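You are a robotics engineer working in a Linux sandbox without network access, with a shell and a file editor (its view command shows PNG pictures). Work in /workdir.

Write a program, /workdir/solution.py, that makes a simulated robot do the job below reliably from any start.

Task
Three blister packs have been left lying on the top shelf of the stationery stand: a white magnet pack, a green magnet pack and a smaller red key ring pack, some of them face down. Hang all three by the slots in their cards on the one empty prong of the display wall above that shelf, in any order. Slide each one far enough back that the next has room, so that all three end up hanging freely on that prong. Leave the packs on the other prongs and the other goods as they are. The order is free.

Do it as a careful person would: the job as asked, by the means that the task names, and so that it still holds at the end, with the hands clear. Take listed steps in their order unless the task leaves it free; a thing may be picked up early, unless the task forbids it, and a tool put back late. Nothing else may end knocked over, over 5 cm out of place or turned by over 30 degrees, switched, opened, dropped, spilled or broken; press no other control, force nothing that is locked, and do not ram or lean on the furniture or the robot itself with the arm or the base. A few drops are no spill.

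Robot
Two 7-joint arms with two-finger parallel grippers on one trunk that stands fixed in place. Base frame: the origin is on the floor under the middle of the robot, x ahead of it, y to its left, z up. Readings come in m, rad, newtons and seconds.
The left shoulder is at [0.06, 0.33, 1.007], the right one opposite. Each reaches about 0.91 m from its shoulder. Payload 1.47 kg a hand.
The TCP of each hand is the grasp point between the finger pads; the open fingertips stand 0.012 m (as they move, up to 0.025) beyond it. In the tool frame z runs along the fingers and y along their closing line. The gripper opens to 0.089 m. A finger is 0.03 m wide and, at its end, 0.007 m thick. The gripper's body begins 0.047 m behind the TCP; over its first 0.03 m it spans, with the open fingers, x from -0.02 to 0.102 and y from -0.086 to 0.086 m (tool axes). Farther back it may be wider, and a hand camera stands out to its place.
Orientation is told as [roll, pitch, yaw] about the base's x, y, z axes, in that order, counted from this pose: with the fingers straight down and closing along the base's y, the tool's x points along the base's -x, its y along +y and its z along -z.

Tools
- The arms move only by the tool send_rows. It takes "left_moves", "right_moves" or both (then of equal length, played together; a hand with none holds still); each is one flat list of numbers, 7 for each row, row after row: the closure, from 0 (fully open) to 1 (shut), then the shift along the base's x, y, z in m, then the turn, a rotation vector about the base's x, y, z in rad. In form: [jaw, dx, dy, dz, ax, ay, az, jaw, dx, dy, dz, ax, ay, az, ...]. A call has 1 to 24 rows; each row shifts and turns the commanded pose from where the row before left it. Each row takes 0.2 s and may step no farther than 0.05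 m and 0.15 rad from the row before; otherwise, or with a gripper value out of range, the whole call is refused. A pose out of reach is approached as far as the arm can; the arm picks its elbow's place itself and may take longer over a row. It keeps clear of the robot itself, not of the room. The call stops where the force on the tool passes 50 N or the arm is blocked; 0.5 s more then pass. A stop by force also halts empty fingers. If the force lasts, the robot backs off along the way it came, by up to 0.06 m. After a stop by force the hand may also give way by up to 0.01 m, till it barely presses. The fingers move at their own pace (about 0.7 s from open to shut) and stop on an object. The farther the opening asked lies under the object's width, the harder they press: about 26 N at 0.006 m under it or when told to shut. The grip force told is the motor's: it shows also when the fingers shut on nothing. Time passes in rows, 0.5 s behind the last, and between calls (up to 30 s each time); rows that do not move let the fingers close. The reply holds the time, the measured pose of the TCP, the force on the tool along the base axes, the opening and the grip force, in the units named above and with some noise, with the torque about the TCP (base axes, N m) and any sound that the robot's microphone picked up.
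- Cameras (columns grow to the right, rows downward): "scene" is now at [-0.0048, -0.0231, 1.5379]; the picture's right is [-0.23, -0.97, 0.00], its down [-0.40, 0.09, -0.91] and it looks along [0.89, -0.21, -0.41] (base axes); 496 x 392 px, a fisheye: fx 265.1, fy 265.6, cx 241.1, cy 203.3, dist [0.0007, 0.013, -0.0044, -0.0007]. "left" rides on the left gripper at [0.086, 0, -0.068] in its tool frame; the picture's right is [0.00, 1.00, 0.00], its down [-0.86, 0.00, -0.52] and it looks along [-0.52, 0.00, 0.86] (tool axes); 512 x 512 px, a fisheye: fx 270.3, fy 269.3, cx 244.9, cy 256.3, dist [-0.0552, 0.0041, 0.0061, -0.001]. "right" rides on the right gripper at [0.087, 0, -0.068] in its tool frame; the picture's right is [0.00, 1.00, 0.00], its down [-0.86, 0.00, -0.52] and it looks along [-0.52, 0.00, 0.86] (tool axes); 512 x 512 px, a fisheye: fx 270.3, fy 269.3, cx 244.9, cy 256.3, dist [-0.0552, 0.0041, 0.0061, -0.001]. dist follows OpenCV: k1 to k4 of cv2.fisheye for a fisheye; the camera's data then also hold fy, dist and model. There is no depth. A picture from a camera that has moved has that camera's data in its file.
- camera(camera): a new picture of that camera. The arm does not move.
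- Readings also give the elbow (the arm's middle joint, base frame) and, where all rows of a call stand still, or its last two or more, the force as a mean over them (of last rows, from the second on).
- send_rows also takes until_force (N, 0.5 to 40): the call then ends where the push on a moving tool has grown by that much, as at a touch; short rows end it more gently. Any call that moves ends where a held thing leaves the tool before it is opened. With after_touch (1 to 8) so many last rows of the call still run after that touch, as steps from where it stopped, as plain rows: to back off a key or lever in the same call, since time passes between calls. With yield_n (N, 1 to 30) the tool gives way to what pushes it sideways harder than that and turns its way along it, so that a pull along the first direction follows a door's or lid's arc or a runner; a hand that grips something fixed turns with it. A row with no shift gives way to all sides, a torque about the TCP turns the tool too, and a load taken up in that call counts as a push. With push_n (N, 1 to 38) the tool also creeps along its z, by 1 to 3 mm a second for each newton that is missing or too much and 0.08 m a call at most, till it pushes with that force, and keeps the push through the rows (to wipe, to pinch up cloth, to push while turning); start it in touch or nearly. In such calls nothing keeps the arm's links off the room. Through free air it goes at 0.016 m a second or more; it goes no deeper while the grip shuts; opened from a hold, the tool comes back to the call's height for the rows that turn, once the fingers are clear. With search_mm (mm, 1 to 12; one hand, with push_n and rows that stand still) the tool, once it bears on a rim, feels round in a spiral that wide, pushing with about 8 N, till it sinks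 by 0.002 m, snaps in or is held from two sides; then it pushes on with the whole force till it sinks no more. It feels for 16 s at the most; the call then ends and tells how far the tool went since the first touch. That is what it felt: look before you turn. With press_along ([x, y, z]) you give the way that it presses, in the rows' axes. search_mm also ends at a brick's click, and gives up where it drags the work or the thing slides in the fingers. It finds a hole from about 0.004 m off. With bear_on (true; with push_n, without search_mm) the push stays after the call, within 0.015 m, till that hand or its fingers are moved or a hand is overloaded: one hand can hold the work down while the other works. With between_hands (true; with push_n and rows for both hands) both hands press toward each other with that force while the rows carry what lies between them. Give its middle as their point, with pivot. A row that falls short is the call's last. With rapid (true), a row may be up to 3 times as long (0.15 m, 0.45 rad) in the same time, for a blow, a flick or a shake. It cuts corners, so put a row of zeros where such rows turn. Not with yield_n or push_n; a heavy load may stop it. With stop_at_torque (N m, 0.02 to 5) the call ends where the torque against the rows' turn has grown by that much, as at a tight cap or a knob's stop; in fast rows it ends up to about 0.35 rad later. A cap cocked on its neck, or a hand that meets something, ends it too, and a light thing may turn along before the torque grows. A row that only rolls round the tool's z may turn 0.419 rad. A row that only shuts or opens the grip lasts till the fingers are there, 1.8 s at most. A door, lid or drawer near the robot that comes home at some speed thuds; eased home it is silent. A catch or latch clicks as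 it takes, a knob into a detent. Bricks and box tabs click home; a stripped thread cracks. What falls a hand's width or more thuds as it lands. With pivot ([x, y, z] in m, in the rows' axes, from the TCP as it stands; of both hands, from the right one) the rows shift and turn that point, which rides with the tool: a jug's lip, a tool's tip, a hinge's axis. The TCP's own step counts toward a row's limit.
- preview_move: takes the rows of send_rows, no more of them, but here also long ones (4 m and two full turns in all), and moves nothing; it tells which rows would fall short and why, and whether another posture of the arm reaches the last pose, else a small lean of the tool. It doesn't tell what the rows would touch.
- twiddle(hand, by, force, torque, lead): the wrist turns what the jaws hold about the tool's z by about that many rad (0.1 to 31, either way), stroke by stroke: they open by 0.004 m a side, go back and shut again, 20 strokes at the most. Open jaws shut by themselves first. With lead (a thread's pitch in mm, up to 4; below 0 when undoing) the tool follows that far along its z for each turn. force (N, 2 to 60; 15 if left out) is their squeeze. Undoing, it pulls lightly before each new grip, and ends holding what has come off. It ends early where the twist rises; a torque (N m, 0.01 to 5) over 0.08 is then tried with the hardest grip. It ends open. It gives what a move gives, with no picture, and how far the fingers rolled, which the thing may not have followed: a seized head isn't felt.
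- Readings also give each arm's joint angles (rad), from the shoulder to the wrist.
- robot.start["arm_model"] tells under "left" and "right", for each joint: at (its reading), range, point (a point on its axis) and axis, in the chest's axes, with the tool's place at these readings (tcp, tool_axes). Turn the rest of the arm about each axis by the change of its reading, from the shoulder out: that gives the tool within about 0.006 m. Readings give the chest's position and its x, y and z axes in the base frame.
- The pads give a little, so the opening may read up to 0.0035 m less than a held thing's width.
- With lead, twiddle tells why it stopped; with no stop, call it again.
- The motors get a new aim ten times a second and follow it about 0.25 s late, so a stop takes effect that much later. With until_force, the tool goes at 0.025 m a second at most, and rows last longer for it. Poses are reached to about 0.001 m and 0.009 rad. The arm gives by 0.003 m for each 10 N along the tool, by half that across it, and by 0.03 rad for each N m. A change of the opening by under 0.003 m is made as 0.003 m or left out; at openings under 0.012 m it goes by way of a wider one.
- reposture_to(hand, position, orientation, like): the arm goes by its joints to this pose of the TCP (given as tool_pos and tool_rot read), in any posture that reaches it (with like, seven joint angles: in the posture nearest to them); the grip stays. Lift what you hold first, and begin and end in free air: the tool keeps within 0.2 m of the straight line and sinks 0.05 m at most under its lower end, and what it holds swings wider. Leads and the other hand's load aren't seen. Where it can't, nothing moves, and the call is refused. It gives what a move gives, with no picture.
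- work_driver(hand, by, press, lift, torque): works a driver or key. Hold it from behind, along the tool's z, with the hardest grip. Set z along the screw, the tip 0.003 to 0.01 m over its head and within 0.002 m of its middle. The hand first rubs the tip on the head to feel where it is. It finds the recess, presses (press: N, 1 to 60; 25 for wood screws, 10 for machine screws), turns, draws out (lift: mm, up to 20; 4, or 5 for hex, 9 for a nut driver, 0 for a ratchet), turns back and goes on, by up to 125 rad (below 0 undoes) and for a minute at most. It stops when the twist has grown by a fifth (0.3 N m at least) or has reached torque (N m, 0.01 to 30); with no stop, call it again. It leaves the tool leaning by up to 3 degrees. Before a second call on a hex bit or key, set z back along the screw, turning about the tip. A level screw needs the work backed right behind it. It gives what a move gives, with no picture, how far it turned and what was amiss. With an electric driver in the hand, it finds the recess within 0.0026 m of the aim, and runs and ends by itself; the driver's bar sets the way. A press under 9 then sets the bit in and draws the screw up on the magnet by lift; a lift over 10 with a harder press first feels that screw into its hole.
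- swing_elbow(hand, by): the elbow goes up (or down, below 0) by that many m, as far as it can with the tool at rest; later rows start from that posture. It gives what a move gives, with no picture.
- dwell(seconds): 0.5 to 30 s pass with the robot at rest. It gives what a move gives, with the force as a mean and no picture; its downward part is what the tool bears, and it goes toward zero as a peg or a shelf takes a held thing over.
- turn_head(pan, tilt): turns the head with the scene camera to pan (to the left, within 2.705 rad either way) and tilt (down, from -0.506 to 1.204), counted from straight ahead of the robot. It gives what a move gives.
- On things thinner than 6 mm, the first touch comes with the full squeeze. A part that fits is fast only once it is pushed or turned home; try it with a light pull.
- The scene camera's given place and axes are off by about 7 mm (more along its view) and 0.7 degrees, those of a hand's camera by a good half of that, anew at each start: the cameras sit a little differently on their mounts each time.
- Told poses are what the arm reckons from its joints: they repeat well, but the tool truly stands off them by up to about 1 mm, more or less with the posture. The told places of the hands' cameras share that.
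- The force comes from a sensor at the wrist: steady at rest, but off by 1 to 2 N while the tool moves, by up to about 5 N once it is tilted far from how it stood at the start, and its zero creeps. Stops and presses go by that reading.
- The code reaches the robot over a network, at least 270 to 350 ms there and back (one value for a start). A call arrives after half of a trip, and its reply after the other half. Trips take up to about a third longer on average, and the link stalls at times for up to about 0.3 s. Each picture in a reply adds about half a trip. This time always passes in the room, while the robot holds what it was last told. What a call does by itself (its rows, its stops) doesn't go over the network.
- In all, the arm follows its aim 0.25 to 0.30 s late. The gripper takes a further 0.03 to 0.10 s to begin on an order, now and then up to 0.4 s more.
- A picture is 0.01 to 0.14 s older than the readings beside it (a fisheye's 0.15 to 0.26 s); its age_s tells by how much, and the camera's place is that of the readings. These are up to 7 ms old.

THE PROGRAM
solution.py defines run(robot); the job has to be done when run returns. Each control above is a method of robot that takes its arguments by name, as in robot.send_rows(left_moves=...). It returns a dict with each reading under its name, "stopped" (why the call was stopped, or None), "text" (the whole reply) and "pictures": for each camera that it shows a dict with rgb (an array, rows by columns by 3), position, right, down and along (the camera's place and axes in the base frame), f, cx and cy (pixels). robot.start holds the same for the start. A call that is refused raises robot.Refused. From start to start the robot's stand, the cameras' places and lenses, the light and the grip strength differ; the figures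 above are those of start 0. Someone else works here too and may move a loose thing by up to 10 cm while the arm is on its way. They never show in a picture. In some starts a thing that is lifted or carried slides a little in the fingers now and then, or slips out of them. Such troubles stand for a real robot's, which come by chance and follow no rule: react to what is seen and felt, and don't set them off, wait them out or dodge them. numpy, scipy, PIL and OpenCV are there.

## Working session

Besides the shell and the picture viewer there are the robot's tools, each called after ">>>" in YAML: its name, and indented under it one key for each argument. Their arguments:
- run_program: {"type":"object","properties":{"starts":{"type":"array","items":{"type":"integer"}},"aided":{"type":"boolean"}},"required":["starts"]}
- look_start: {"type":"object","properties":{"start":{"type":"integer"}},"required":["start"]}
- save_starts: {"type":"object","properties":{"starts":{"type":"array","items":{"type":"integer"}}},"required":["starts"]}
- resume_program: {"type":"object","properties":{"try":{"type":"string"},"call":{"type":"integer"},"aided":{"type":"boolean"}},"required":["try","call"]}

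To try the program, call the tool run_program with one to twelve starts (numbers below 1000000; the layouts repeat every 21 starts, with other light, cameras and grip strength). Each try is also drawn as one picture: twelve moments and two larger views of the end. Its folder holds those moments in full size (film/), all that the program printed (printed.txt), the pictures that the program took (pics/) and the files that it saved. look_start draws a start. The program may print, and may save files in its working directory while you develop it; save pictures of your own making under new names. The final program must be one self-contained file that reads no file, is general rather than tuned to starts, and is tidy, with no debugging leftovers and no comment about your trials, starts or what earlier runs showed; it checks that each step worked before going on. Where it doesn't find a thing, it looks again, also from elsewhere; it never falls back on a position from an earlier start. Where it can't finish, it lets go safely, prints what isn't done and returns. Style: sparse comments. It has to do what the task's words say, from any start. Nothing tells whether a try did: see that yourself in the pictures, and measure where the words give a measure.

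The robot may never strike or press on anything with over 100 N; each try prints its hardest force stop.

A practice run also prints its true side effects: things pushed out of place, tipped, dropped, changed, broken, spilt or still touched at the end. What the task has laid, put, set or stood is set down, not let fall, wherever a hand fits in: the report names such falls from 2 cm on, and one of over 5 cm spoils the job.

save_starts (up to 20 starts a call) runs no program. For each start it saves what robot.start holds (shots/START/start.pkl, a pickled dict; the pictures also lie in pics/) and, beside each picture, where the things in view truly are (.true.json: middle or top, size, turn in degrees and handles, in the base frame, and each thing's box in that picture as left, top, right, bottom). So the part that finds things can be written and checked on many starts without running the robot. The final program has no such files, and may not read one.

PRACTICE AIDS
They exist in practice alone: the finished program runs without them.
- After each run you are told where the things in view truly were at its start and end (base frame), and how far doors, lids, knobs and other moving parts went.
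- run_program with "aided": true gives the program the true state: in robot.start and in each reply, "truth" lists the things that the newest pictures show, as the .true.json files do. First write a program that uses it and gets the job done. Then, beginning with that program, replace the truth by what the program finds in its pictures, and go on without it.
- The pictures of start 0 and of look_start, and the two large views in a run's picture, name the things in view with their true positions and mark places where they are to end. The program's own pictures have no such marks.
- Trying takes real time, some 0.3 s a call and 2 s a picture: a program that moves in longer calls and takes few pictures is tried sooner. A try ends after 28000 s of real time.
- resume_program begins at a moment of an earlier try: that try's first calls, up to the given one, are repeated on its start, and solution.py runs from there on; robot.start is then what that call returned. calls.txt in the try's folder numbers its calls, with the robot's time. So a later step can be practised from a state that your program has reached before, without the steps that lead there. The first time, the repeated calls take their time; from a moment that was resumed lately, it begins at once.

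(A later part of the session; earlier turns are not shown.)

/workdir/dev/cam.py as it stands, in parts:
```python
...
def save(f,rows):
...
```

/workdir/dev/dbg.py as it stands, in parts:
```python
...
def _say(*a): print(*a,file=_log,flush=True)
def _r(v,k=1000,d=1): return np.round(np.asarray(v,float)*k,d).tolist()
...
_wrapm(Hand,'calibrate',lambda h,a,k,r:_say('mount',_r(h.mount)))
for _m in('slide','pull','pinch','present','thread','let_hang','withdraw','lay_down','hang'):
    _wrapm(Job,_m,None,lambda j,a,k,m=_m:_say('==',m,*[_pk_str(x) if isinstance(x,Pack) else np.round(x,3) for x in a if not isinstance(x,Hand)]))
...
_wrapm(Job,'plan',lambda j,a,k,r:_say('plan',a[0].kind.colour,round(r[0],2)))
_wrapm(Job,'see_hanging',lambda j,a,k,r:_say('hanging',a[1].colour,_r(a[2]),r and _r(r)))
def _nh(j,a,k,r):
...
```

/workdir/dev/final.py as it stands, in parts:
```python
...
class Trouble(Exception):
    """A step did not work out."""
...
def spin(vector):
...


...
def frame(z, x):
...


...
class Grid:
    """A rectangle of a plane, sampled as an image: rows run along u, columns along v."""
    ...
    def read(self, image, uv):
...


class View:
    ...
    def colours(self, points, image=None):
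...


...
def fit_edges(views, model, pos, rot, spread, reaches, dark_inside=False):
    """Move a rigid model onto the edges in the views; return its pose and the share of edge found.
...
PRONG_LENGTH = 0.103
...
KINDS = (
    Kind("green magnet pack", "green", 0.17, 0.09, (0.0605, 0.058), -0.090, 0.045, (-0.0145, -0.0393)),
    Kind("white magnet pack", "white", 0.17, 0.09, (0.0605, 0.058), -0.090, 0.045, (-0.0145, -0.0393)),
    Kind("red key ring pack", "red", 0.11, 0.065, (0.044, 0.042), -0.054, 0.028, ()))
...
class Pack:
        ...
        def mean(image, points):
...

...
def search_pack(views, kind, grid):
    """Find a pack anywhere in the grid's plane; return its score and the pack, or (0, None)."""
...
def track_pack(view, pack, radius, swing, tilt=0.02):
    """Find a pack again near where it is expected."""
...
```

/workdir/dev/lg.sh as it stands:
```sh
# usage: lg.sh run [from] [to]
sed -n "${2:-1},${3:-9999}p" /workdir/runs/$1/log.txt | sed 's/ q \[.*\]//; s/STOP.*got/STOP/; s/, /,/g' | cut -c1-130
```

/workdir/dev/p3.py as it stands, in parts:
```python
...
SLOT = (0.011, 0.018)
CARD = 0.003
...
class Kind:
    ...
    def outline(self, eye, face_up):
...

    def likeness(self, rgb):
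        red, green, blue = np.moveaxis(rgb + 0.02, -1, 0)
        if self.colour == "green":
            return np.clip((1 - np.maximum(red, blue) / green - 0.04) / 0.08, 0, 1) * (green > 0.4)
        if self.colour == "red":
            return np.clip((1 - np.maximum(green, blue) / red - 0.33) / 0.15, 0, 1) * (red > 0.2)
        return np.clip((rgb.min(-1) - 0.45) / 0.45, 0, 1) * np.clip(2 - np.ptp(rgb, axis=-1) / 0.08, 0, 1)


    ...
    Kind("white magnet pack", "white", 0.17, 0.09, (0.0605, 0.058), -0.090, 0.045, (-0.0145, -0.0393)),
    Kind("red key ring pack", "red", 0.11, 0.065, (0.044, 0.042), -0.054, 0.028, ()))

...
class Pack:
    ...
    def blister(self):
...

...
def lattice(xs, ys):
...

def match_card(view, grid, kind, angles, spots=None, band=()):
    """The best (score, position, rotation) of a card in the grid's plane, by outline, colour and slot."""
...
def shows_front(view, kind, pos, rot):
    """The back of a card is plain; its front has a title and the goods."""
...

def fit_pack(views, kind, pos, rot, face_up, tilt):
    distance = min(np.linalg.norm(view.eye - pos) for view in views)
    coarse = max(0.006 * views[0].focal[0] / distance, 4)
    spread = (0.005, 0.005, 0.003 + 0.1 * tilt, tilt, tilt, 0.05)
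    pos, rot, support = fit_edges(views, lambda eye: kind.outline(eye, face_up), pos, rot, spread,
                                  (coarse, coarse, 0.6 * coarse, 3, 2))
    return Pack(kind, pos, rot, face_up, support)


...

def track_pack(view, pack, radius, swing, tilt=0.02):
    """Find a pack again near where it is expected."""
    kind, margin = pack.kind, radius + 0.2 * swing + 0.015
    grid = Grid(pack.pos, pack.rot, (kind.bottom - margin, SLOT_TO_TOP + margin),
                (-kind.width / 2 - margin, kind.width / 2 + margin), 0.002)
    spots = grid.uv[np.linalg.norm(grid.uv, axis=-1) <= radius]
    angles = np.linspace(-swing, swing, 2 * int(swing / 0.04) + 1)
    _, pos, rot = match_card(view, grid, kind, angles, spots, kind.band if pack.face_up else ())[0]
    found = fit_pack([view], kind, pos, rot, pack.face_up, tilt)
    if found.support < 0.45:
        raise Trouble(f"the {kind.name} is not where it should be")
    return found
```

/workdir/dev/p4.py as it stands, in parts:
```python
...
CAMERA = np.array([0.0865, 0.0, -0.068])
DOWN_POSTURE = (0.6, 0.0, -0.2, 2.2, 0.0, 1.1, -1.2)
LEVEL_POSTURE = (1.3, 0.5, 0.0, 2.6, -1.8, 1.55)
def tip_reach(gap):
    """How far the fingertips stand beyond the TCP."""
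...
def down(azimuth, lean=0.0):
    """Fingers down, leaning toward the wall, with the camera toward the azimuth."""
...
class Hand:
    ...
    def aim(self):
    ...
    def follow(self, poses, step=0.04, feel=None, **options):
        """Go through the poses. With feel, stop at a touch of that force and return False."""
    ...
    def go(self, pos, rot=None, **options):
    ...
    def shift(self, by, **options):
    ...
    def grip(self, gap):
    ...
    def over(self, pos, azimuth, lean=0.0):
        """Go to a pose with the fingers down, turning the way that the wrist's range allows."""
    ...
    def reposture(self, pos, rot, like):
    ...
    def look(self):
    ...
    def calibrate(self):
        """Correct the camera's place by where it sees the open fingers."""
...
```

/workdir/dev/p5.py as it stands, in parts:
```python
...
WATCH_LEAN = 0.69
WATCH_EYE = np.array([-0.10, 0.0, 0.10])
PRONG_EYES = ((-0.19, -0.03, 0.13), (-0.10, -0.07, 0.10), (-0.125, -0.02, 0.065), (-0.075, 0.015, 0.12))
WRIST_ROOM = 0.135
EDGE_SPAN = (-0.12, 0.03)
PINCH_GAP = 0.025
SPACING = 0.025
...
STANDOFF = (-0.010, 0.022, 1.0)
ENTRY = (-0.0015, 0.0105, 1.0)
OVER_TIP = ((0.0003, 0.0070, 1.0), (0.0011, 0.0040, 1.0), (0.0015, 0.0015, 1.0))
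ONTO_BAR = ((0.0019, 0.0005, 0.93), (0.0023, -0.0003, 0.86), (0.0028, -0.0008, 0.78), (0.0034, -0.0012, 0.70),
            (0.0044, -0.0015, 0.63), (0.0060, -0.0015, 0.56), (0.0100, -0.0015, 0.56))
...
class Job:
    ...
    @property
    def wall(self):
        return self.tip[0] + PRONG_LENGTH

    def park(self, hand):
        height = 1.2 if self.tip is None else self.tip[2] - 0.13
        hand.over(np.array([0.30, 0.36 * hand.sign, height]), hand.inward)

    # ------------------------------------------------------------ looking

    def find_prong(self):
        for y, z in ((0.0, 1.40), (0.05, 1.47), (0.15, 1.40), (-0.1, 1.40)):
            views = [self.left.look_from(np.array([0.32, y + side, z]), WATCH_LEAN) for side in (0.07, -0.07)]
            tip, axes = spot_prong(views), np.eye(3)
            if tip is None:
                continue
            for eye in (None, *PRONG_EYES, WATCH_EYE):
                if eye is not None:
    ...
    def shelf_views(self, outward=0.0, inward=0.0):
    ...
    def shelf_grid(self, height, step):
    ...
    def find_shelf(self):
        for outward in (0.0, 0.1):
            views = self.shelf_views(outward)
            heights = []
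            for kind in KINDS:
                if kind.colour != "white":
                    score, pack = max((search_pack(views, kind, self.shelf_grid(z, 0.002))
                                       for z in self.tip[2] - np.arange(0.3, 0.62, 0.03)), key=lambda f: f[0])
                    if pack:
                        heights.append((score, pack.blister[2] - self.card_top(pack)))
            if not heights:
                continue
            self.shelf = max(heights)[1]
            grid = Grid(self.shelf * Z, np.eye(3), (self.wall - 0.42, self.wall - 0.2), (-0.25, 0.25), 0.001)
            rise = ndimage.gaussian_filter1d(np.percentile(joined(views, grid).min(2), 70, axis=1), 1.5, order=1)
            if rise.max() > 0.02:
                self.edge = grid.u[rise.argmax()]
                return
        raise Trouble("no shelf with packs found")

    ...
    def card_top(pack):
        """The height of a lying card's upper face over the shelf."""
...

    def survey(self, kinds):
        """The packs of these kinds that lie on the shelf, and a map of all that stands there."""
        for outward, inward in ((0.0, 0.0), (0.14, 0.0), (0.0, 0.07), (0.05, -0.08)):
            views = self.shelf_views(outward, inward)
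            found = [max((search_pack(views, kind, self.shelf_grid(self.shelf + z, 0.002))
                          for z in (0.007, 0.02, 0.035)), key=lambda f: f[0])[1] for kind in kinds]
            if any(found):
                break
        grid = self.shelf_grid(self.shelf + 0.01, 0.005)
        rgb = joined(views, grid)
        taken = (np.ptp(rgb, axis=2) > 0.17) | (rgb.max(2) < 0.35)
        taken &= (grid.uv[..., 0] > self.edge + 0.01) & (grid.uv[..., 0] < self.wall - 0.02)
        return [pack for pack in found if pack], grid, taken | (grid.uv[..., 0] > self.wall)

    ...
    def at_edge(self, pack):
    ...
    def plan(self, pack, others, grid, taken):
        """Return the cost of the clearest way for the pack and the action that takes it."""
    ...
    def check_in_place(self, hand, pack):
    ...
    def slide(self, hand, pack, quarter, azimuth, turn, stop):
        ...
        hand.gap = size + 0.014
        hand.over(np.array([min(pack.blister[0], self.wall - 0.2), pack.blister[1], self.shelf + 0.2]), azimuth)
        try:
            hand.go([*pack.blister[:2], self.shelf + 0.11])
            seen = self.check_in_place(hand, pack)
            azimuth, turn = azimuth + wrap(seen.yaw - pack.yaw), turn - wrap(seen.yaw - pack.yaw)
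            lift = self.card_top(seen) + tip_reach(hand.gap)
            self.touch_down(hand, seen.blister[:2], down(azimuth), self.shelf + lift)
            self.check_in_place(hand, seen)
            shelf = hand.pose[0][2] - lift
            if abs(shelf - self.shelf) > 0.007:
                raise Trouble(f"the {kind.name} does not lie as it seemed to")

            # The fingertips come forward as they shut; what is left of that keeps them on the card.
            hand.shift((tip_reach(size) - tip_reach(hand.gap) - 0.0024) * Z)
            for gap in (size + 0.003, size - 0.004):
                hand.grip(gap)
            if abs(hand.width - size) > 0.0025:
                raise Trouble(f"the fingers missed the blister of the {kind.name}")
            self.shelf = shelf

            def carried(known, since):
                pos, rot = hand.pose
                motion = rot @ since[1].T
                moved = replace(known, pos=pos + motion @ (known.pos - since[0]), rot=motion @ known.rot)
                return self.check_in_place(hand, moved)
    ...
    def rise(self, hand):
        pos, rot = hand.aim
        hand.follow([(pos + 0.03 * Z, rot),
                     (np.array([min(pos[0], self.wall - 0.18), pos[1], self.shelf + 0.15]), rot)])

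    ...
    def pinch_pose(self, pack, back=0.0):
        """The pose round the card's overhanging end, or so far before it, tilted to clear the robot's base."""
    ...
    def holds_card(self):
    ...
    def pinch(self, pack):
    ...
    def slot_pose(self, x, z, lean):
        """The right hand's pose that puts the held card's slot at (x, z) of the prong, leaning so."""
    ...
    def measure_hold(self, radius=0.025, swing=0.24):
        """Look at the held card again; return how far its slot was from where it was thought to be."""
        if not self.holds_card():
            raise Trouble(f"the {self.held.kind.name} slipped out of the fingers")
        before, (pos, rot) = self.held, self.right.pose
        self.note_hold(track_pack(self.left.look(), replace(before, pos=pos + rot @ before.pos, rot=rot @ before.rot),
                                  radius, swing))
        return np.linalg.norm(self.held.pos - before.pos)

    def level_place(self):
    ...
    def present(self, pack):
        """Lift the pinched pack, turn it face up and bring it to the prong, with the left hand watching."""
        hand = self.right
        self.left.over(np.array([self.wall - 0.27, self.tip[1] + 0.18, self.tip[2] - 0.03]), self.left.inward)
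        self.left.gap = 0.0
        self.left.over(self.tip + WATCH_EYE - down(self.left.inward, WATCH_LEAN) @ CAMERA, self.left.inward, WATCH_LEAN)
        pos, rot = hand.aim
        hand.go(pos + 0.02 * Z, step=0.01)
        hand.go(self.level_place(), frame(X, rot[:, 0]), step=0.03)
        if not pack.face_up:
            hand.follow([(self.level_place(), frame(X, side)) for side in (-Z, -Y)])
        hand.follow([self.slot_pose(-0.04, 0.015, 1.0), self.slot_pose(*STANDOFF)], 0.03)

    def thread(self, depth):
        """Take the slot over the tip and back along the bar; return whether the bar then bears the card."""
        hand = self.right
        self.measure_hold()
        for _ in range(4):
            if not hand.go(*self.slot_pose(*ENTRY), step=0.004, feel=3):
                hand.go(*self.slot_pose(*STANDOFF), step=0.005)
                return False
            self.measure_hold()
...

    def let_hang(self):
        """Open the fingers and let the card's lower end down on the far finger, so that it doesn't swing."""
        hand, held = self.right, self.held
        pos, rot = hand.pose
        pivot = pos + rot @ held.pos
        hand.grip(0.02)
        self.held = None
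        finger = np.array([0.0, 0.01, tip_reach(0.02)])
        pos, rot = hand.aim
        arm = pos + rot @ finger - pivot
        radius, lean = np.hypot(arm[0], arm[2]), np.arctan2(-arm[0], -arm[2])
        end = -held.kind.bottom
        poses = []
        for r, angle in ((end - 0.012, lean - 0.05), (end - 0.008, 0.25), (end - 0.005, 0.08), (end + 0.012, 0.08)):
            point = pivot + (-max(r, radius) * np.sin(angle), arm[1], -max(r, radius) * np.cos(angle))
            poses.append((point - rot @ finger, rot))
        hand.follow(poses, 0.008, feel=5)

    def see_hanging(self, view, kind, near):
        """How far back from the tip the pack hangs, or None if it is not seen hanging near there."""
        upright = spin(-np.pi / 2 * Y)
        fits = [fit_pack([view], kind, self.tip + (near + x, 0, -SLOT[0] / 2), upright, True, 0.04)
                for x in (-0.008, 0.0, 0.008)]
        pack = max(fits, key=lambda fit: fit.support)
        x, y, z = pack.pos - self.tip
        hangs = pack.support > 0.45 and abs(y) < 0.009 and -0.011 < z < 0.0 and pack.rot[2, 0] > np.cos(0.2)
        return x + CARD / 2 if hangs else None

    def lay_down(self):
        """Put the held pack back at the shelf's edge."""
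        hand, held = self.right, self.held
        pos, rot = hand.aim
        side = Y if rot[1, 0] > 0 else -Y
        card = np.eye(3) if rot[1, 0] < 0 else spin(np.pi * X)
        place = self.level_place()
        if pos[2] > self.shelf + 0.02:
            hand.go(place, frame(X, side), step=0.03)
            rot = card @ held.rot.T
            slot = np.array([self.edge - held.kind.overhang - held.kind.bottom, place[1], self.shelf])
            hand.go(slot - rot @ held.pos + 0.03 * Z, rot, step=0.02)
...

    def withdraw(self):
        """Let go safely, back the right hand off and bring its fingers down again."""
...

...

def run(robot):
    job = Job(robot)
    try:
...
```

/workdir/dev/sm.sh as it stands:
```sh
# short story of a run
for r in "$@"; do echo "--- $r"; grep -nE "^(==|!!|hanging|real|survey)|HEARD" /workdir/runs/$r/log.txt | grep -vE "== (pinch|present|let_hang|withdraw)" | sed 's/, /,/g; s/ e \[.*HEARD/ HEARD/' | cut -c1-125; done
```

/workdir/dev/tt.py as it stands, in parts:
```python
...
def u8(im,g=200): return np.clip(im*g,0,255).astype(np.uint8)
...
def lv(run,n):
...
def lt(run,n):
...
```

```bash
cd /workdir/dev; sh sm.sh 017_start9; grep -h real ../runs/017*/log.txt; grep -h "^held" ../runs/017_start3/log.txt | cut -c1-70
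```

```text
--- 017_start9
31:survey green pos[580.6,-38.1,783.3] yaw89.4 tilt1.8 up0 sup0.90
32:survey white pos[609.5,157.6,782.5] yaw-90.7 tilt0.9 up1 sup1.00
33:survey red pos[579.2,-228.9,785.1] yaw89.8 tilt0.3 up0 sup1.00
37:== slide green pos[580.6,-38.1,783.3] yaw89.4 tilt1.8 up0 sup0.90 0 1.561 -1.561 [ 0.509 -0.05 ]
53:!! slide Trouble('the fingers missed the blister of the green magnet pack')
58:survey green pos[589.9,-37.7,782.6] yaw88.9 tilt1.2 up0 sup0.88
59:survey white pos[609.9,157.7,782.7] yaw-90.4 tilt0.8 up1 sup0.98
60:survey red pos[578.9,-229.1,784.3] yaw89.5 tilt0.4 up0 sup1.00
64:== slide green pos[589.9,-37.7,782.6] yaw88.9 tilt1.2 up0 sup0.88 0 1.552 -1.552 [ 0.509 -0.05 ]
88:== hang green pos[571.5,-50.5,786.1] yaw-0.2 tilt0.5 up0 sup0.92
110:== thread 0.076
132:hanging green 76.0 74.1
138:survey white pos[609.7,157.4,782.8] yaw-90.5 tilt0.9 up1 sup0.99
139:survey red pos[579.0,-228.2,786.2] yaw89.7 tilt0.4 up0 sup0.95
142:== slide red pos[579.0,-228.2,786.2] yaw89.7 tilt0.4 up0 sup0.95 0 1.565 -1.565 [ 0.509 -0.05 ]
154:!! slide Trouble('the red key ring pack is not where it should be')
159:survey white pos[609.7,157.3,782.5] yaw-90.6 tilt0.7 up1 sup0.98
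160:survey red pos[659.6,-280.2,786.4] yaw88.4 tilt0.6 up0 sup0.88
163:== slide white pos[609.7,157.3,782.5] yaw-90.6 tilt0.7 up1 sup0.98 1 -0.01 1.58 [ 0.619 -0.04 ]
175:!! follow Trouble('left arm: stopped in row 1 (left hand): the force on the tool passed its limit at 50 N (the readings a
182:survey white pos[609.8,157.5,783.6] yaw-90.6 tilt0.5 up1 sup0.95
183:survey red pos[659.4,-280.6,785.6] yaw88.0 tilt0.6 up0 sup0.81
186:== slide white pos[609.8,157.5,783.6] yaw-90.6 tilt0.5 up1 sup0.95 1 -0.01 1.581 [ 0.619 -0.04 ]
210:== hang white pos[572.8,-41.7,785.7] yaw-0.2 tilt0.6 up1 sup0.97
231:== thread 0.049
253:hanging white 49.1 48.5
259:survey red pos[660.5,-280.6,785.0] yaw88.1 tilt0.4 up0 sup1.00
261:== pull red pos[660.5,-280.6,785.0] yaw88.1 tilt0.4 up0 sup1.00 [ 0.599 -0.175]
278:survey red pos[598.3,-119.0,785.1] yaw89.6 tilt0.8 up0 sup0.96
280:== slide red pos[598.3,-119.0,785.1] yaw89.6 tilt0.8 up0 sup0.96 3 -0.007 -1.563 [ 0.509 -0.05 ]
304:== hang red pos[528.5,-48.9,786.3] yaw-0.0 tilt0.2 up0 sup1.00
326:== thread 0.024
360:hanging red 23.5 25.4
364:real 971 cpu 32
real 845 cpu 27
real 908 cpu 34
real 867 cpu 28
real 861 cpu 33
real 971 cpu 32
held [-0.2, 1.0, 148.6] ang 0.2 slot-tip [-97.0, -54.2, -452.9] shelf 
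held [13.6, -0.6, 145.7] ang 5.3 slot-tip [-11.5, -13.0, 20.5] shelf 7
held [13.7, -0.1, 145.5] ang 5.3 slot-tip [-1.3, 1.8, 10.2] shelf 779.
held [13.4, -0.4, 145.6] ang 5.3 slot-tip [-1.4, 1.9, 10.5] shelf 779.
held [13.3, -0.6, 145.8] ang 5.3 slot-tip [-0.5, 1.5, 10.5] shelf 779.
held [13.3, -0.6, 145.6] ang 5.3 slot-tip [-0.6, 1.7, 10.4] shelf 779.
held [0.6, -0.2, 104.6] ang -0.0 slot-tip [-140.3, -54.5, -453.0] shel
held [2.6, -0.0, 102.2] ang 0.9 slot-tip [-10.9, -2.6, 20.4] shelf 780
held [2.0, -0.2, 101.9] ang 0.8 slot-tip [-1.4, 0.4, 11.8] shelf 780.0
held [2.6, -0.0, 102.1] ang 0.9 slot-tip [-1.3, 0.2, 11.7] shelf 780.0
held [-0.7, 0.5, 148.8] ang -0.2 slot-tip [-96.6, -46.4, -455.1] shelf
held [-0.5, 0.0, 148.3] ang -0.0 slot-tip [-9.5, -0.5, 21.8] shelf 779
held [-0.7, -0.3, 148.6] ang 0.0 slot-tip [-1.2, -1.1, 11.7] shelf 779
held [-0.4, -0.5, 148.6] ang -0.1 slot-tip [-1.6, -1.8, 10.6] shelf 77
held [-0.2, -0.5, 148.6] ang -0.1 slot-tip [-1.4, -0.8, 10.5] shelf 77
```

```bash
cd /workdir/dev; sh lg.sh 017_start9 1 56 | grep -v "^  view" | sed -n '1,2p;12,60p'; echo; sh lg.sh 017_start9 163 200 | grep -v "^  view"; cat ../runs/017_start9/pics/000_right.json | head -c 600
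```

```text
mount [-1.0,1.5,8.4]
mount [2.5,-1.1,-7.9]
   l 25.9  [499.0,176.5,1209.1] e [-0.3,-0.9,0.1] [-0.0,-2.0,-2.0] F [0.1,0.3,-0.2] w 0.0889 
   l 27.7  [538.5,145.8,1070.4] e [-0.9,-0.7,-0.6] [2.0,-0.0,-3.0] F [0.3,0.0,-0.6] w 0.0889 
   r 31.7  [539.7,-147.8,1072.0] e [0.4,-1.3,1.0] [3.0,-0.0,-2.0] F [0.0,-0.5,0.1] w 0.0889 
shelf 777.0 edge 459.3
   l 36.8  [538.2,146.0,1070.8] e [-1.2,-0.5,-0.2] [-0.0,-2.0,-3.0] F [0.0,0.0,0.0] w 0.0889 
   r 39.2  [539.5,-146.7,1070.9] e [0.1,-0.2,-0.1] [3.0,2.0,-2.0] F [-0.2,-0.6,-0.4] w 0.0889 
survey green pos[580.6,-38.1,783.3] yaw89.4 tilt1.8 up0 sup0.90
survey white pos[609.5,157.6,782.5] yaw-90.7 tilt0.9 up1 sup1.00
survey red pos[579.2,-228.9,785.1] yaw89.8 tilt0.3 up0 sup1.00
plan green 0.73
plan white 120.17
plan red 327.68
== slide green pos[580.6,-38.1,783.3] yaw89.4 tilt1.8 up0 sup0.90 0 1.561 -1.561 [ 0.509 -0.05 ]
   l 47.3  [298.7,359.9,1108.6] e [-1.3,-0.1,-0.4] [-2.0,-2.0,-2.0] F [0.1,-0.1,-0.4] w 0.0889 
   r 48.8  [569.6,-128.1,977.3] e [0.3,-0.1,0.3] [2.0,-0.0,-0.0] F [0.4,-0.5,0.2] w 0.0719 
   r 50.3  [579.9,-128.9,887.6] e [0.3,-0.8,0.6] [2.0,-0.0,-0.0] F [-0.6,0.0,0.2] w 0.0719 
track green pos[580.2,-38.0,786.8] yaw89.6 tilt0.5 up0 sup1.00 d [0.1,0.3,3.5]
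   r 52.1  [580.0,-128.8,838.8] e [0.5,-0.8,0.3] [4.0,-0.0,-3.0] F [0.5,-0.6,0.6] w 0.0719 
   r 54.0  [579.9,-128.4,816.0] e [0.4,-0.4,0.5] [4.0,-0.0,-1.0] F [0.1,-0.5,0.0] w 0.0719 
   r 56.0 STOP [580.0,-128.3,805.6] e [0.0,0.0,0.0] [0.0,0.0,0.0] F [-0.1,-0.5,0.6] w 0.0719 
track green pos[579.9,-38.1,786.6] yaw89.6 tilt0.2 up0 sup0.87 d [-0.1,0.3,-0.2]
   r 57.7  [579.9,-128.5,806.7] e [-0.1,-0.2,0.4] [2.0,-0.0,-0.0] F [-0.1,-0.2,0.0] w 0.0719 
   r 59.0  [580.3,-128.1,808.1] e [0.3,0.2,1.8] [2.0,-0.0,-2.0] F [1.0,-0.1,2.8] w 0.0612 
   r 60.8  [580.8,-127.8,811.9] e [0.8,0.5,5.6] [1.0,-12.0,-2.0] F [0.2,-0.2,3.7] w 0.0537 
   r 62.7  [581.1,-127.3,812.8] e [1.0,1.0,6.5] [-2.0,-3.0,-2.0] F [0.1,-0.5,0.0] w 0.0719 
   r 64.4  [579.5,-129.0,926.0] e [-0.5,-0.7,-1.0] [-4.0,0.0,-2.0] F [-0.1,-0.5,-0.3] w 0.0719 
!! slide Trouble('the fingers missed the blister of the green magnet pack')
   l 67.8  [538.6,146.8,1072.1] e [-0.8,0.3,1.1] [-0.0,-2.0,-2.0] F [0.1,0.0,0.0] w 0.0889 
   r 70.1  [538.8,-146.8,1070.7] e [-0.6,-0.3,-0.3] [-2.0,1.0,-1.0] F [0.5,-0.5,-0.1] w 0.0719 

== slide white pos[609.7,157.3,782.5] yaw-90.6 tilt0.7 up1 sup0.98 1 -0.01 1.58 [ 0.619 -0.04 ]
   r 212.7  [299.7,-360.3,1110.0] e [-0.3,-0.3,1.0] [0.0,0.0,-3.0] F [-0.1,0.0,-0.1] w 0.0561 
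   l 216.1  [569.9,247.6,979.5] e [0.5,0.3,0.6] [0.0,1.0,-11.0] F [0.2,-0.1,-0.5] w 0.0748 
   l 217.7  [610.7,248.1,888.9] e [0.1,0.8,-0.0] [0.0,3.0,-15.0] F [0.0,-0.2,0.1] w 0.0748 
track white pos[609.5,154.5,786.2] yaw-90.6 tilt0.3 up1 sup1.00 d [2.7,-0.2,3.8]
   l 219.6  [610.3,244.2,837.3] e [-0.1,-0.4,0.5] [2.0,2.0,-15.0] F [0.3,-0.1,0.1] w 0.0748 
   l 221.5  [611.1,244.7,814.4] e [0.7,0.1,0.6] [0.0,2.0,-15.0] F [0.2,0.0,0.0] w 0.0748 
   l 223.7 STOP [610.6,245.0,802.2] e [0.0,0.0,0.0] [0.0,0.0,0.0] F [0.4,0.1,0.5] w 0.0748 
track white pos[610.0,154.7,786.1] yaw-90.4 tilt0.5 up1 sup0.80 d [-0.2,0.6,-0.1]
   l 225.4  [610.5,244.8,803.2] e [-0.1,-0.2,0.1] [0.0,0.0,-0.0] F [0.3,0.0,-0.2] w 0.0748 
!! follow Trouble('left arm: stopped in row 1 (left hand): the force on the tool passed its limit at 50 N (the readings are from a
   l 227.6  [610.9,244.8,803.7] e [0.1,-0.0,0.1] [-0.0,-2.0,1.0] F [0.2,0.0,-0.1] w 0.0744 
   l 229.4  [589.2,245.1,929.2] e [-0.2,0.3,0.3] [-0.0,-2.0,2.0] F [0.2,0.0,0.1] w 0.0748 
   l 232.8  [539.7,146.8,1070.9] e [0.3,0.3,-0.1] [0.0,-4.0,3.0] F [0.1,0.1,-0.1] w 0.0744 
   r 236.9  [538.5,-147.1,1073.5] e [-0.9,-0.6,2.5] [1.0,-0.0,-3.0] F [0.2,0.0,-0.7] w 0.0561 
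survey white pos[609.8,157.5,783.6] yaw-90.6 tilt0.5 up1 sup0.95
survey red pos[659.4,-280.6,785.6] yaw88.0 tilt0.6 up0 sup0.81
plan white 2.17
plan red 3.22
== slide white pos[609.8,157.5,783.6] yaw-90.6 tilt0.5 up1 sup0.95 1 -0.01 1.581 [ 0.619 -0.04 ]
   r 243.2  [298.4,-361.2,1109.6] e [-1.6,-1.2,0.6] [1.0,-2.0,-3.0] F [-0.1,-0.1,-0.4] w 0.0561 
   l 246.5  [570.4,247.5,977.5] e [1.0,-0.0,-1.4] [2.0,4.0,5.0] F [0.3,-0.2,0.0] w 0.0744 
   l 248.1  [611.4,247.0,887.7] e [0.6,-0.5,-1.2] [2.0,2.0,1.0] F [0.4,0.1,-0.4] w 0.0744 
track white pos[610.3,154.8,786.1] yaw-90.5 tilt0.2 up1 sup1.00 d [2.7,0.4,2.5]
   l 250.1  [612.3,244.9,835.9] e [1.2,0.1,-0.9] [4.0,-0.0,-0.0] F [0.4,0.1,-0.2] w 0.0744 
   l 252.0  [611.8,245.4,812.9] e [0.7,0.6,-0.9] [4.0,-0.0,-0.0] F [0.3,0.0,-0.1] w 0.0744 
   l 254.0 STOP [612.1,244.6,802.2] e [0.0,0.0,0.0] [0.0,0.0,0.0] F [0.2,0.2,0.2] w 0.0748 
track white pos[610.1,155.0,786.1] yaw-90.4 tilt0.4 up1 sup0.77 d [-0.2,-0.2,-0.0]
   l 255.7  [612.2,244.8,803.4] e [0.1,0.2,0.3] [0.0,-0.0,-0.0] F [0.4,-0.1,-0.4] w 0.0748 
   l 257.0  [612.7,244.4,805.1] e [0.6,-0.1,2.0] [-0.0,-2.0,-0.0] F [0.3,-0.3,2.7] w 0.0636 
   l 258.8  [612.8,244.5,806.1] e [0.7,-0.0,3.0] [-2.0,-5.0,-0.0] F [0.7,-1.0,5.1] w 0.0607 
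   l 266.0  [620.0,-39.6,806.0] e [0.7,0.4,2.9] [2.0,-2.0,-0.0] F [1.8,-0.3,3.5] w 0.0607 
{"position": [0.1953, -0.154, 1.3774], "right": [0.0009, 1.0, -0.0011], "down": [0.8569, -0.0002, 0.5155], "along": [0.5155, -0.0015, -0.8569], "f": 270.3, "cx": 244.9, "cy": 256.3, "fy": 269.3, "dist": [-0.0552, 0.0041, 0.0061, -0.001], "model": "fisheye", "age_s": 0.19}
```

```bash
cd /workdir/dev; grep -B1 "^hanging" ../runs/017_start3/log.txt | grep view; grep -A1 "== thread" ../runs/017_start3/log.txt | grep view; cat > v.py <<'E'
from tt import *
import re
run=sys.argv[1];L=open(f'../runs/{run}/log.txt').read().split('\n')
a=[int(L[i-1].split()[1]) for i,l in enumerate(L) if l.startswith('hanging')]
b=[int(L[i+1].split()[1]) for i,l in enumerate(L) if l.startswith('== thread')]
cam.save('/tmp/b.png',[[u8(lv(run,n).rgb)[:340,40:470] for n in b[:3]],[u8(lv(run,n).rgb)[:340,40:470] for n in a]])
E
python v.py 017_start3
```

```text
  view 34 left
  view 47 left
  view 61 left
  view 29 left
  view 44 left
  view 57 left
```

View /tmp/b.png

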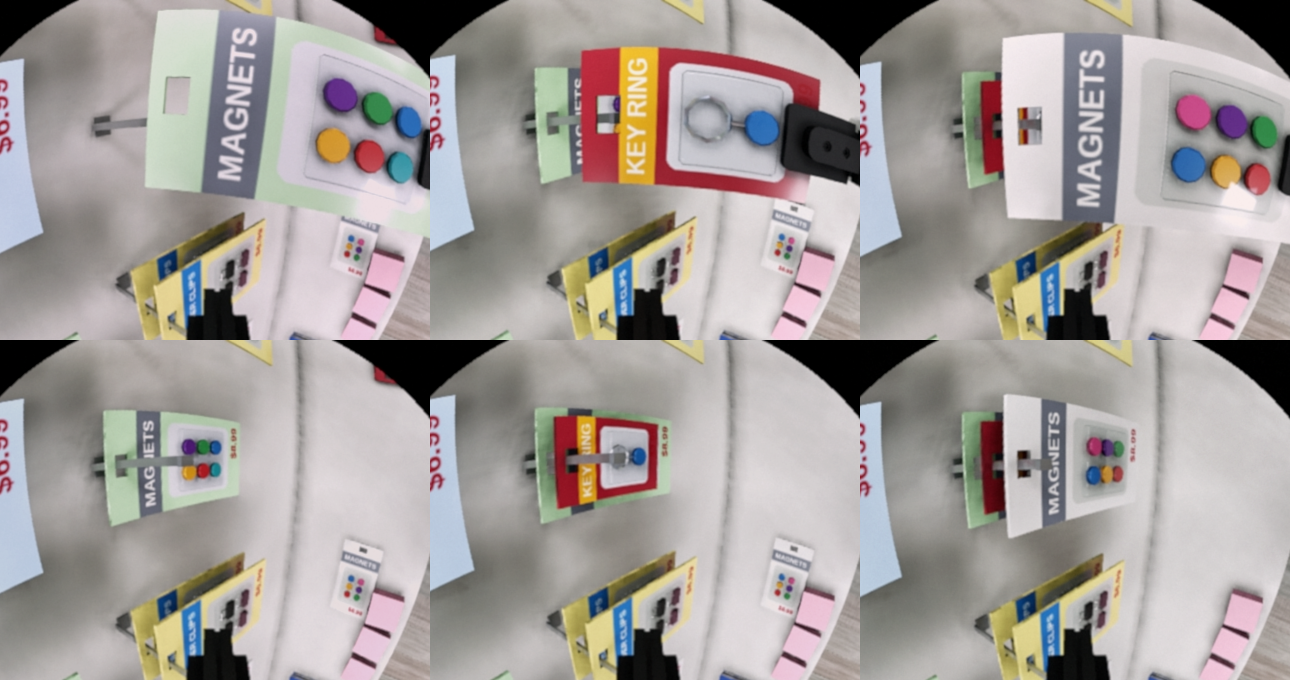

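```bash
cd /workdir/dev; cat > v.py <<'E'
from tt import *
run='017_start3'
v=lv(run,44);P,a=lt(run,44);P=track_pack(v,P,*a)
G=Grid(P.pos,P.rot,(-.04,.02),(-.031,-.028),.0002);c=v.colours(G.points).mean(1)
d=np.abs(np.gradient(c[:,1]));print([round(G.u[i]*1000,1) for i in range(1,len(d)-1) if d[i]>.02 and d[i]>d[i-1] and d[i]>=d[i+1]])
import re
for run,wall in (('017_start3',.72),('017_start9',.77),('017_start12',.72)):
  L=open(f'../runs/{run}/log.txt').read().split('\n')
  for i,l in enumerate(L):
    if l.startswith('survey') and L[i-1].startswith('  view'):
        n=int(L[i-1].split()[1]);V=[lv(run,n-1),lv(run,n)];out=[]
        for k in KINDS:
            s,p=max((search_pack(V,k,Grid((.78+z)*Z,np.eye(3),(wall-.42,wall+.06),(-.6,.6),.002)) for z in (.007,.02,.035)),key=lambda f:f[0])
            out.append('%s %.2f %s'%(k.colour,s,p and (np.round(p.pos*1000).tolist(),round(p.support,2))))
        print(run,n,*out,sep=' | ')
E
python v.py
```

```text
[np.float64(-21.0), np.float64(-4.8), np.float64(12.4)]
017_start3 | 13 | green 3.02 ([530.0, -31.0, 794.0], 0.87) | white 2.64 ([558.0, 161.0, 782.0], 0.95) | red 3.62 ([533.0, -220.0, 786.0], 1.0)
017_start3 | 21 | green 2.98 ([594.0, -56.0, 801.0], 0.84) | white 2.60 ([559.0, 161.0, 782.0], 0.95) | red 3.54 ([533.0, -219.0, 787.0], 1.0)
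017_start3 | 36 | green 0.00 None | white 2.69 ([559.0, 162.0, 782.0], 0.95) | red 3.53 ([533.0, -219.0, 787.0], 1.0)
017_start3 | 49 | green 0.00 None | white 2.64 ([558.0, 162.0, 782.0], 0.95) | red 0.00 None
017_start9 | 13 | green 3.18 ([581.0, -38.0, 783.0], 0.92) | white 3.01 ([609.0, 157.0, 783.0], 0.98) | red 3.63 ([579.0, -229.0, 786.0], 1.0)
017_start9 | 17 | green 3.16 ([590.0, -38.0, 783.0], 0.88) | white 3.03 ([610.0, 158.0, 783.0], 0.98) | red 3.60 ([579.0, -229.0, 785.0], 1.0)
017_start9 | 29 | green 0.00 None | white 3.02 ([610.0, 157.0, 783.0], 0.99) | red 3.44 ([579.0, -228.0, 787.0], 0.95)
017_start9 | 33 | green 0.00 None | white 3.00 ([610.0, 157.0, 783.0], 0.98) | red 2.90 ([659.0, -280.0, 787.0], 0.88)
017_start9 | 37 | green 0.00 None | white 2.95 ([610.0, 157.0, 784.0], 0.95) | red 2.92 ([659.0, -281.0, 786.0], 0.81)
017_start9 | 49 | green 0.00 None | white 1.78 ([565.0, -600.0, 801.0], 0.53) | red 3.46 ([661.0, -281.0, 785.0], 1.0)
017_start9 | 53 | green 0.00 None | white 1.77 ([418.0, -183.0, 798.0], 0.77) | red 3.57 ([598.0, -119.0, 785.0], 0.96)
017_start12 | 13 | green 2.73 ([531.0, 21.0, 790.0], 0.62) | white 2.78 ([560.0, 211.0, 783.0], 0.97) | red 3.58 ([532.0, -170.0, 786.0], 1.0)
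017_start12 | 21 | green 3.07 ([604.0, -91.0, 788.0], 0.88) | white 2.70 ([559.0, 210.0, 785.0], 0.95) | red 3.61 ([533.0, -169.0, 786.0], 1.0)
017_start12 | 36 | green 0.00 None | white 2.67 ([560.0, 211.0, 784.0], 0.97) | red 3.58 ([533.0, -169.0, 786.0], 1.0)
017_start12 | 48 | green 0.00 None | white 2.59 ([560.0, 211.0, 784.0], 0.95) | red 0.00 None
```

```bash
cd /workdir/dev; python - <<'E'
s=open('p3.py').read()
s=s.replace("-0.054, 0.028, ()))","-0.054, 0.028, (-0.0048, -0.021)))")
s=s.replace('''            return np.clip((1 - np.maximum(green, blue) / red - 0.33) / 0.15, 0, 1) * (red > 0.2)''',
'''            return np.clip(np.minimum(0.67 - blue / red, 0.95 - green / red) / 0.15, 0, 1) * (red > 0.2)''')
a=s.index("def fit_pack");b=s.index("def track_pack")
s=s[:a]+'''def fit_pack(view, kind, pos, rot, face_up, tilt):
    coarse = max(0.006 * view.focal[0] / np.linalg.norm(view.eye - pos), 4)
    spread = (0.005, 0.005, 0.003 + 0.1 * tilt, tilt, tilt, 0.05)
    pos, rot, support = fit_edges([view], lambda eye: kind.outline(eye, face_up), pos, rot, spread,
                                  (coarse, coarse, 0.6 * coarse, 3, 2))
    return Pack(kind, pos, rot, face_up, support)


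def search_pack(views, kind, grids):
    """Find a pack anywhere near the grids' planes; return its score and the pack, or (0, None)."""
    best = 0.0, None
    for view in views:
        for grid in grids:
            for score, pos, rot in match_card(view, grid, kind, np.radians(np.arange(0, 360, 4))):
                if score > 0.8:
                    pack = fit_pack(view, kind, pos, rot, shows_front(view, kind, pos, rot), 0.08)
                    if pack.support > 0.5 and score + pack.support > best[0]:
                        best = score + pack.support, pack
    return best


'''+s[b:]
s=s.replace("fit_pack([view], kind, pos, rot, pack.face_up, tilt)","fit_pack(view, kind, pos, rot, pack.face_up, tilt)")
open('p3.py','w').write(s)

s=open('p5.py').read()
s=s.replace('''                    score, pack = max((search_pack(views, kind, self.shelf_grid(z, 0.002))
                                       for z in self.tip[2] - np.arange(0.3, 0.62, 0.03)), key=lambda f: f[0])
''','''                    score, pack = search_pack(views, kind, grids)
''').replace('''        for outward in (0.0, 0.1):
            views = self.shelf_views(outward)
''','''        grids = [self.shelf_grid(z, 0.002) for z in self.tip[2] - np.arange(0.3, 0.62, 0.03)]
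        for outward in (0.0, 0.1):
            views = self.shelf_views(outward)
''')
a=s.index("    def survey");b=s.index("        grid = self.shelf_grid(self.shelf + 0.01, 0.005)")
s=s[:a]+'''    def survey(self):
        """The packs that lie on the shelf, and a map of all that stands there."""
        grids = [self.shelf_grid(self.shelf + z, 0.002) for z in (0.007, 0.02, 0.035)]
        for outward, inward, needed in SURVEYS:
            views = self.shelf_views(outward, inward)
            found = [search_pack(views, kind, grids) for kind in KINDS]
            packs = [pack for score, pack in found
                     if pack and score > (2.4 if pack.kind in self.hung else needed) and pack.blister[0] > self.edge]
            if packs or len(self.hung) == len(KINDS):
                break
'''+s[b:]
s=s.replace("return [pack for pack in found if pack], grid, taken","return packs, grid, taken")
s=s.replace('''WRIST_ROOM = 0.135
''','''SURVEYS = ((0.0, 0.0, 2.2), (0.14, 0.0, 2.2), (0.0, 0.06, 2.1), (0.05, -0.08, 2.0), (0.07, 0.0, 1.8))
WRIST_ROOM = 0.135
''')
a=s.index("            # The fingertips come forward as they shut");b=s.index("            if abs(hand.width - size) > 0.0025")
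s=s[:a]+'''            # The fingertips come forward as they shut, so most of that is done just clear of the card.
            hand.go([*seen.blister[:2], shelf + self.card_top(seen) + tip_reach(size + 0.005) + 0.001])
            hand.grip(size + 0.005)
            hand.shift(-0.003 * Z, step=0.002)
            hand.grip(size - 0.004)
'''+s[b:]
s=s.replace('''            self.check_in_place(hand, seen)
            shelf = hand.pose''','''            seen = self.check_in_place(hand, seen)
            shelf = hand.pose''')

a=s.index("    def thread(self");b=s.index("    def let_hang")
s=s[:a]+'''    def slot_place(self):
        """Where the middle of the held card's slot is in the prong's frame."""
        pos, rot = self.right.pose
        return pos + rot @ (self.held.pos - CARD / 2 * self.held.rot[:, 2]) - self.tip

    def thread(self, depth):
        """Take the slot over the tip and back along the bar; return whether the bar then bears the card."""
        hand = self.right
        self.measure_hold(0.05, 0.44)
        for _ in range(4):
            if not hand.go(*self.slot_pose(*ENTRY), step=0.004, feel=3):
                hand.go(*self.slot_pose(*STANDOFF), step=0.005)
                return False
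            self.measure_hold()
            if np.linalg.norm((self.slot_place() - (ENTRY[0], 0, ENTRY[1])) * (1, 0.4, 1)) < 0.0013:
                break
        way = [ENTRY]
        for stage, feel in ((OVER_TIP, 3), (ONTO_BAR, 6), (((depth, *ONTO_BAR[-1][1:]),), 4)):
            for _ in range(2):
                if hand.follow([self.slot_pose(*point) for point in stage], 0.005, feel):
                    break
                self.measure_hold()
                hand.go(*self.slot_pose(*way[-1]), step=0.005, feel=8)
            else:
                break
            way += stage
        else:
            borne = not hand.shift(-0.012 * Z, step=0.002, feel=1.5)
            self.measure_hold()
            if borne and np.linalg.norm(self.slot_place()[1:] + (0, SLOT[0] / 2)) < 0.008:
                return True
        for point in (*way[::-1], STANDOFF):
            if not hand.go(*self.slot_pose(*point), step=0.005, feel=10):
                self.measure_hold()
        return False

'''+s[b:]
s=s.replace('''        """Look at the held card again; return how far its slot was from where it was thought to be."""
''','''        """Look at the held card again, as it may have slid in the fingers."""
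''').replace('''        return np.linalg.norm(self.held.pos - before.pos)
''','')
a=s.index("    def see_hanging");b=s.index("    def lay_down")
s=s[:a]+'''    def see_hanging(self, kind):
        """How far back from the tip the pack hangs, or None if it is not seen hanging before the others."""
        view, upright = self.left.look(), spin(-np.pi / 2 * Y)
        behind = min(self.hung.values(), default=PRONG_LENGTH + 0.004)
        header = lattice((-0.002, 0.003, 0.008), (-0.026, -0.016, 0.016, 0.026))
        best = 0.5, None
        for near in np.arange(0.003, behind - 0.006, 0.007):
            pack = fit_pack(view, kind, self.tip + (near, 0, -SLOT[0] / 2), upright, True, 0.04)
            x, y, z = pack.pos - self.tip + CARD / 2 * X
            hangs = x < behind - 0.006 and abs(y) < 0.009 and -0.011 < z < 0.0 and pack.rot[2, 0] > np.cos(0.2)
            coloured = kind.likeness(view.colours(pack.pos + header @ pack.rot[:, :2].T)).mean() > 0.3
            if hangs and coloured and pack.support > best[0]:
                best = pack.support, x
        return best[1]

    def push_back(self, depth):
        """Push the foremost pack along the bar to that depth with the shut fingertips."""
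        hand, rot = self.right, frame((1, 0, 0.85), -Y)
        hand.gap = 0.0
        before = self.tip + (-0.03, 0, -0.018) - tip_reach(0.0) * rot[:, 2]
        hand.go(before, rot, step=0.03)
        hand.shift((depth + 0.027) * X, step=0.003, feel=4)
        hand.go(before, step=0.01)
        self.back_off()

'''+s[b:]
a=s.index("    def withdraw");b=s.index("def run(robot)")
s=s[:a]+'''    def back_off(self):
        """Let go safely and draw the level right hand back from the shelf or the prong."""
        hand = self.right
        if self.held and self.holds_card():
            self.lay_down()
        self.held = None
        hand.grip(PINCH_GAP)
        pos, rot = hand.aim
        if pos[2] < self.shelf + 0.03:
            hand.go([min(pos[0], self.edge - 0.09), pos[1], pos[2] + 0.003], spin(0.1 * Y) @ rot, step=0.015)
        elif rot[2, 2] > 0.2:
            hand.go(pos + (-0.05, 0, 0.005), spin(0.15 * Y) @ rot, step=0.02)
            hand.go([self.edge + 0.01, pos[1], self.tip[2] - 0.17], frame((1, 0, 0.35), -Y))

    def stand_by(self):
        """Bring both hands back over the shelf with their fingers down."""
        pos, rot = self.right.aim
        self.right.go([self.edge - 0.06, np.clip(pos[1], *EDGE_SPAN), self.shelf + 0.14], frame(X, rot[:, 0]))
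        self.leave_prong()
        self.right.reposture(np.array([self.edge - 0.07, -0.16, self.shelf + 0.22]), down(self.right.inward),
                             DOWN_POSTURE)

    def hang(self, pack):
        kind, hand = pack.kind, self.right
        behind = min(self.hung.values(), default=PRONG_LENGTH - 0.002)
        depth = behind - min(SPACING, (behind - 0.015) / (len(KINDS) - len(self.hung)))
        self.park(self.left)
        pos, rot = self.pinch_pose(pack, 0.05)
        hand.gap = PINCH_GAP
        hand.over(np.array([self.edge - 0.06, pos[1], self.shelf + 0.2]), 0.0)
        hand.reposture(pos + 0.09 * Z, rot, (*LEVEL_POSTURE, -1.5 if pack.face_up else 1.5))
        try:
            self.pinch(pack)
            self.watch_prong()
            self.present(pack)
            if not any(self.thread(depth) for _ in range(3)):
                raise Trouble(f"the {kind.name} would not go onto the prong")
            self.let_hang()
        except Trouble as trouble:
            print(f"Setback: {trouble}")
        try:
            self.back_off()
            self.watch_prong()
            found = self.see_hanging(kind)
            if found is not None and found < depth - 0.007:
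                self.push_back(depth)
                found = self.see_hanging(kind)
            if found is None:
                raise Trouble(f"the {kind.name} is not seen hanging")
            self.hung[kind] = found
        finally:
            self.stand_by()

    def work(self):
        for hand in self.hands:
            hand.calibrate()
        self.park(self.right)
        self.find_prong()
        self.leave_prong()
        self.find_shelf()
        for _ in range(24):
            packs, grid, taken = self.survey()
            if not packs:
                return
            for pack in packs:
                self.hung.pop(pack.kind, None)
            plans = [(*self.plan(pack, [other for other in packs if other is not pack], grid, taken), pack.kind)
                     for pack in packs]
            _, bring, kind = min(plans, key=lambda plan: plan[0] + 0.5 * self.setbacks[plan[2]])
            try:
                pack = bring()
                if pack and self.at_edge(pack):
                    self.hang(pack)
                elif not pack and self.setbacks[kind] % 3 == 2:
                    self.setbacks[kind] += 1
            except (Trouble, self.robot.Refused) as trouble:
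                print(f"Setback: {trouble}")
                self.setbacks[kind] += 1


'''+s[b:]
a=s.index("        self.left.over(np.array([self.wall - 0.27, self.tip[1] + 0.18, self.tip[2] - 0.03]), self.left.inward)\n        self.left.gap = 0.0");b=s.index("        pos, rot = hand.aim\n        hand.go(pos + 0.02 * Z, step=0.01)")
s=s[:a]+s[b:]
s=s.replace("and bring it to the prong, with the left hand watching.","and bring it to the prong.")
s=s.replace('''    # ------------------------------------------------------------ looking
''','''    def leave_prong(self):
        self.left.over(np.array([self.wall - 0.27, self.tip[1] + 0.18, self.tip[2] - 0.03]), self.left.inward)

    def watch_prong(self):
        hand = self.left
        pos = self.tip + WATCH_EYE - down(hand.inward, WATCH_LEAN) @ CAMERA
        if np.linalg.norm(hand.aim[0] - pos) > 0.02:
            hand.gap = 0.0
            self.leave_prong()
            hand.over(pos, hand.inward, WATCH_LEAN)

    # ------------------------------------------------------------ looking
''')
open('p5.py','w').write(s)
s=open('dbg.py').read()
s=s.replace("'withdraw','lay_down'","'back_off','push_back','lay_down'").replace("_say('hanging',a[1].colour,_r(a[2]),r and _r(r))","_say('hanging',a[0].colour,r and _r(r))")
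open('dbg.py','w').write(s)
E
sed -i 's/withdraw/back_off/' sm.sh
cat > v.py <<'E'
from tt import *
for run,wall in (('017_start3',.72),('017_start9',.77),('017_start12',.72)):
  L=open(f'../runs/{run}/log.txt').read().split('\n')
  j=Job.__new__(Job);j.tip=np.array(eval([l for l in L if l.startswith('tip')][0][4:].split('yaw')[0]))/1000;j.hung={}
  for i,l in enumerate(L):
    if l.startswith('survey') and L[i-1].startswith('  view'):
        n=int(L[i-1].split()[1]);V=[lv(run,n-1),lv(run,n)];out=[]
        for k in KINDS:
            s,p=search_pack(V,k,[j.shelf_grid(.78+z,.002) for z in (.007,.02,.035)])
            out.append('%.2f %s'%(s,p and (np.round(p.blister*1000).astype(int).tolist(),round(p.support,2),round(float(np.arccos(p.rot[2,2])),2))))
        print(run,n,*out,sep=' | ')
    if l.startswith('hanging'):
        v=lv(run,int(L[i-1].split()[1]));j.left=type('H',(),{'look':lambda s:v})()
        r={k:j.see_hanging(k) for k in KINDS};print(l,[x and round(x*1000,1) for x in r.values()])
        k=[k for k in KINDS if k.colour==l.split()[1]][0];j.hung[k]=r[k]
        print('   then',[j.see_hanging(k) for k in KINDS])
E
python v.py
```

```text
017_start3 | 13 | 3.20 ([532, -120, 787], 1.0, 0.01) | 2.65 ([558, 251, 782], 0.95, 0.01) | 3.61 ([533, -274, 786], 1.0, 0.0)
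017_start3 | 21 | 3.19 ([510, -60, 788], 1.0, 0.01) | 2.59 ([558, 251, 782], 0.95, 0.01) | 3.54 ([533, -273, 787], 1.0, 0.01)
hanging green 76.0 74.7 [np.float64(74.6), None, None]
   then [None, None, None]
017_start3 | 36 | 0.00 None | 2.66 ([559, 252, 782], 0.95, 0.01) | 3.52 ([533, -273, 787], 1.0, 0.01)
hanging red 49.7 52.1 [None, None, np.float64(52.0)]
   then [None, None, np.float64(0.037691508034951526)]
017_start3 | 49 | 0.00 None | 2.64 ([558, 251, 782], 0.95, 0.0) | 0.00 None
hanging white 27.1 25.6 [None, np.float64(25.6), None]
   then [None, np.float64(0.004773491295569974), None]
017_start9 | 13 | 3.25 ([580, -129, 787], 1.0, 0.01) | 3.01 ([610, 247, 784], 0.98, 0.02) | 3.61 ([579, -283, 785], 1.0, 0.01)
017_start9 | 17 | 3.26 ([588, -128, 785], 1.0, 0.02) | 3.01 ([610, 248, 784], 0.98, 0.01) | 3.62 ([578, -283, 785], 1.0, 0.01)
hanging green 76.0 74.1 [np.float64(74.1), None, None]
   then [None, None, None]
017_start9 | 29 | 0.00 None | 3.01 ([611, 247, 784], 0.99, 0.02) | 3.43 ([579, -282, 786], 0.95, 0.01)
017_start9 | 33 | 0.00 None | 3.00 ([611, 247, 784], 0.98, 0.01) | 2.91 ([658, -334, 786], 0.88, 0.02)
017_start9 | 37 | 0.00 None | 2.92 ([611, 247, 785], 0.95, 0.01) | 2.98 ([657, -334, 786], 0.81, 0.01)
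hanging white 49.1 48.5 [np.float64(66.2), np.float64(48.6), None]
   then [None, None, None]
017_start9 | 49 | 0.00 None | 1.78 ([554, -511, 802], 0.53, 0.01) | 3.43 ([658, -334, 786], 1.0, 0.0)
017_start9 | 53 | 0.00 None | 1.76 ([416, -273, 797], 0.77, 0.03) | 3.59 ([598, -173, 786], 1.0, 0.01)
hanging red 23.5 25.4 [None, None, np.float64(25.3)]
   then [None, None, np.float64(0.016708715323074885)]
017_start12 | 13 | 3.09 ([532, -69, 789], 0.97, 0.02) | 2.78 ([560, 301, 783], 0.97, 0.0) | 3.54 ([533, -224, 786], 1.0, 0.01)
017_start12 | 21 | 3.17 ([514, -92, 790], 0.97, 0.04) | 2.70 ([559, 300, 784], 0.95, 0.01) | 3.61 ([533, -223, 786], 1.0, 0.01)
hanging green 76.0 75.5 [np.float64(75.6), None, None]
   then [None, None, None]
017_start12 | 36 | 0.00 None | 2.67 ([559, 301, 784], 0.97, 0.0) | 3.58 ([533, -223, 786], 1.0, 0.01)
hanging red 50.5 52.2 [None, None, np.float64(52.3)]
   then [None, None, np.float64(0.04214170928361455)]
017_start12 | 48 | 0.00 None | 2.59 ([560, 301, 784], 0.95, 0.01) | 0.00 None
hanging white 27.2 25.6 [None, np.float64(25.6), None]
   then [None, None, None]
```

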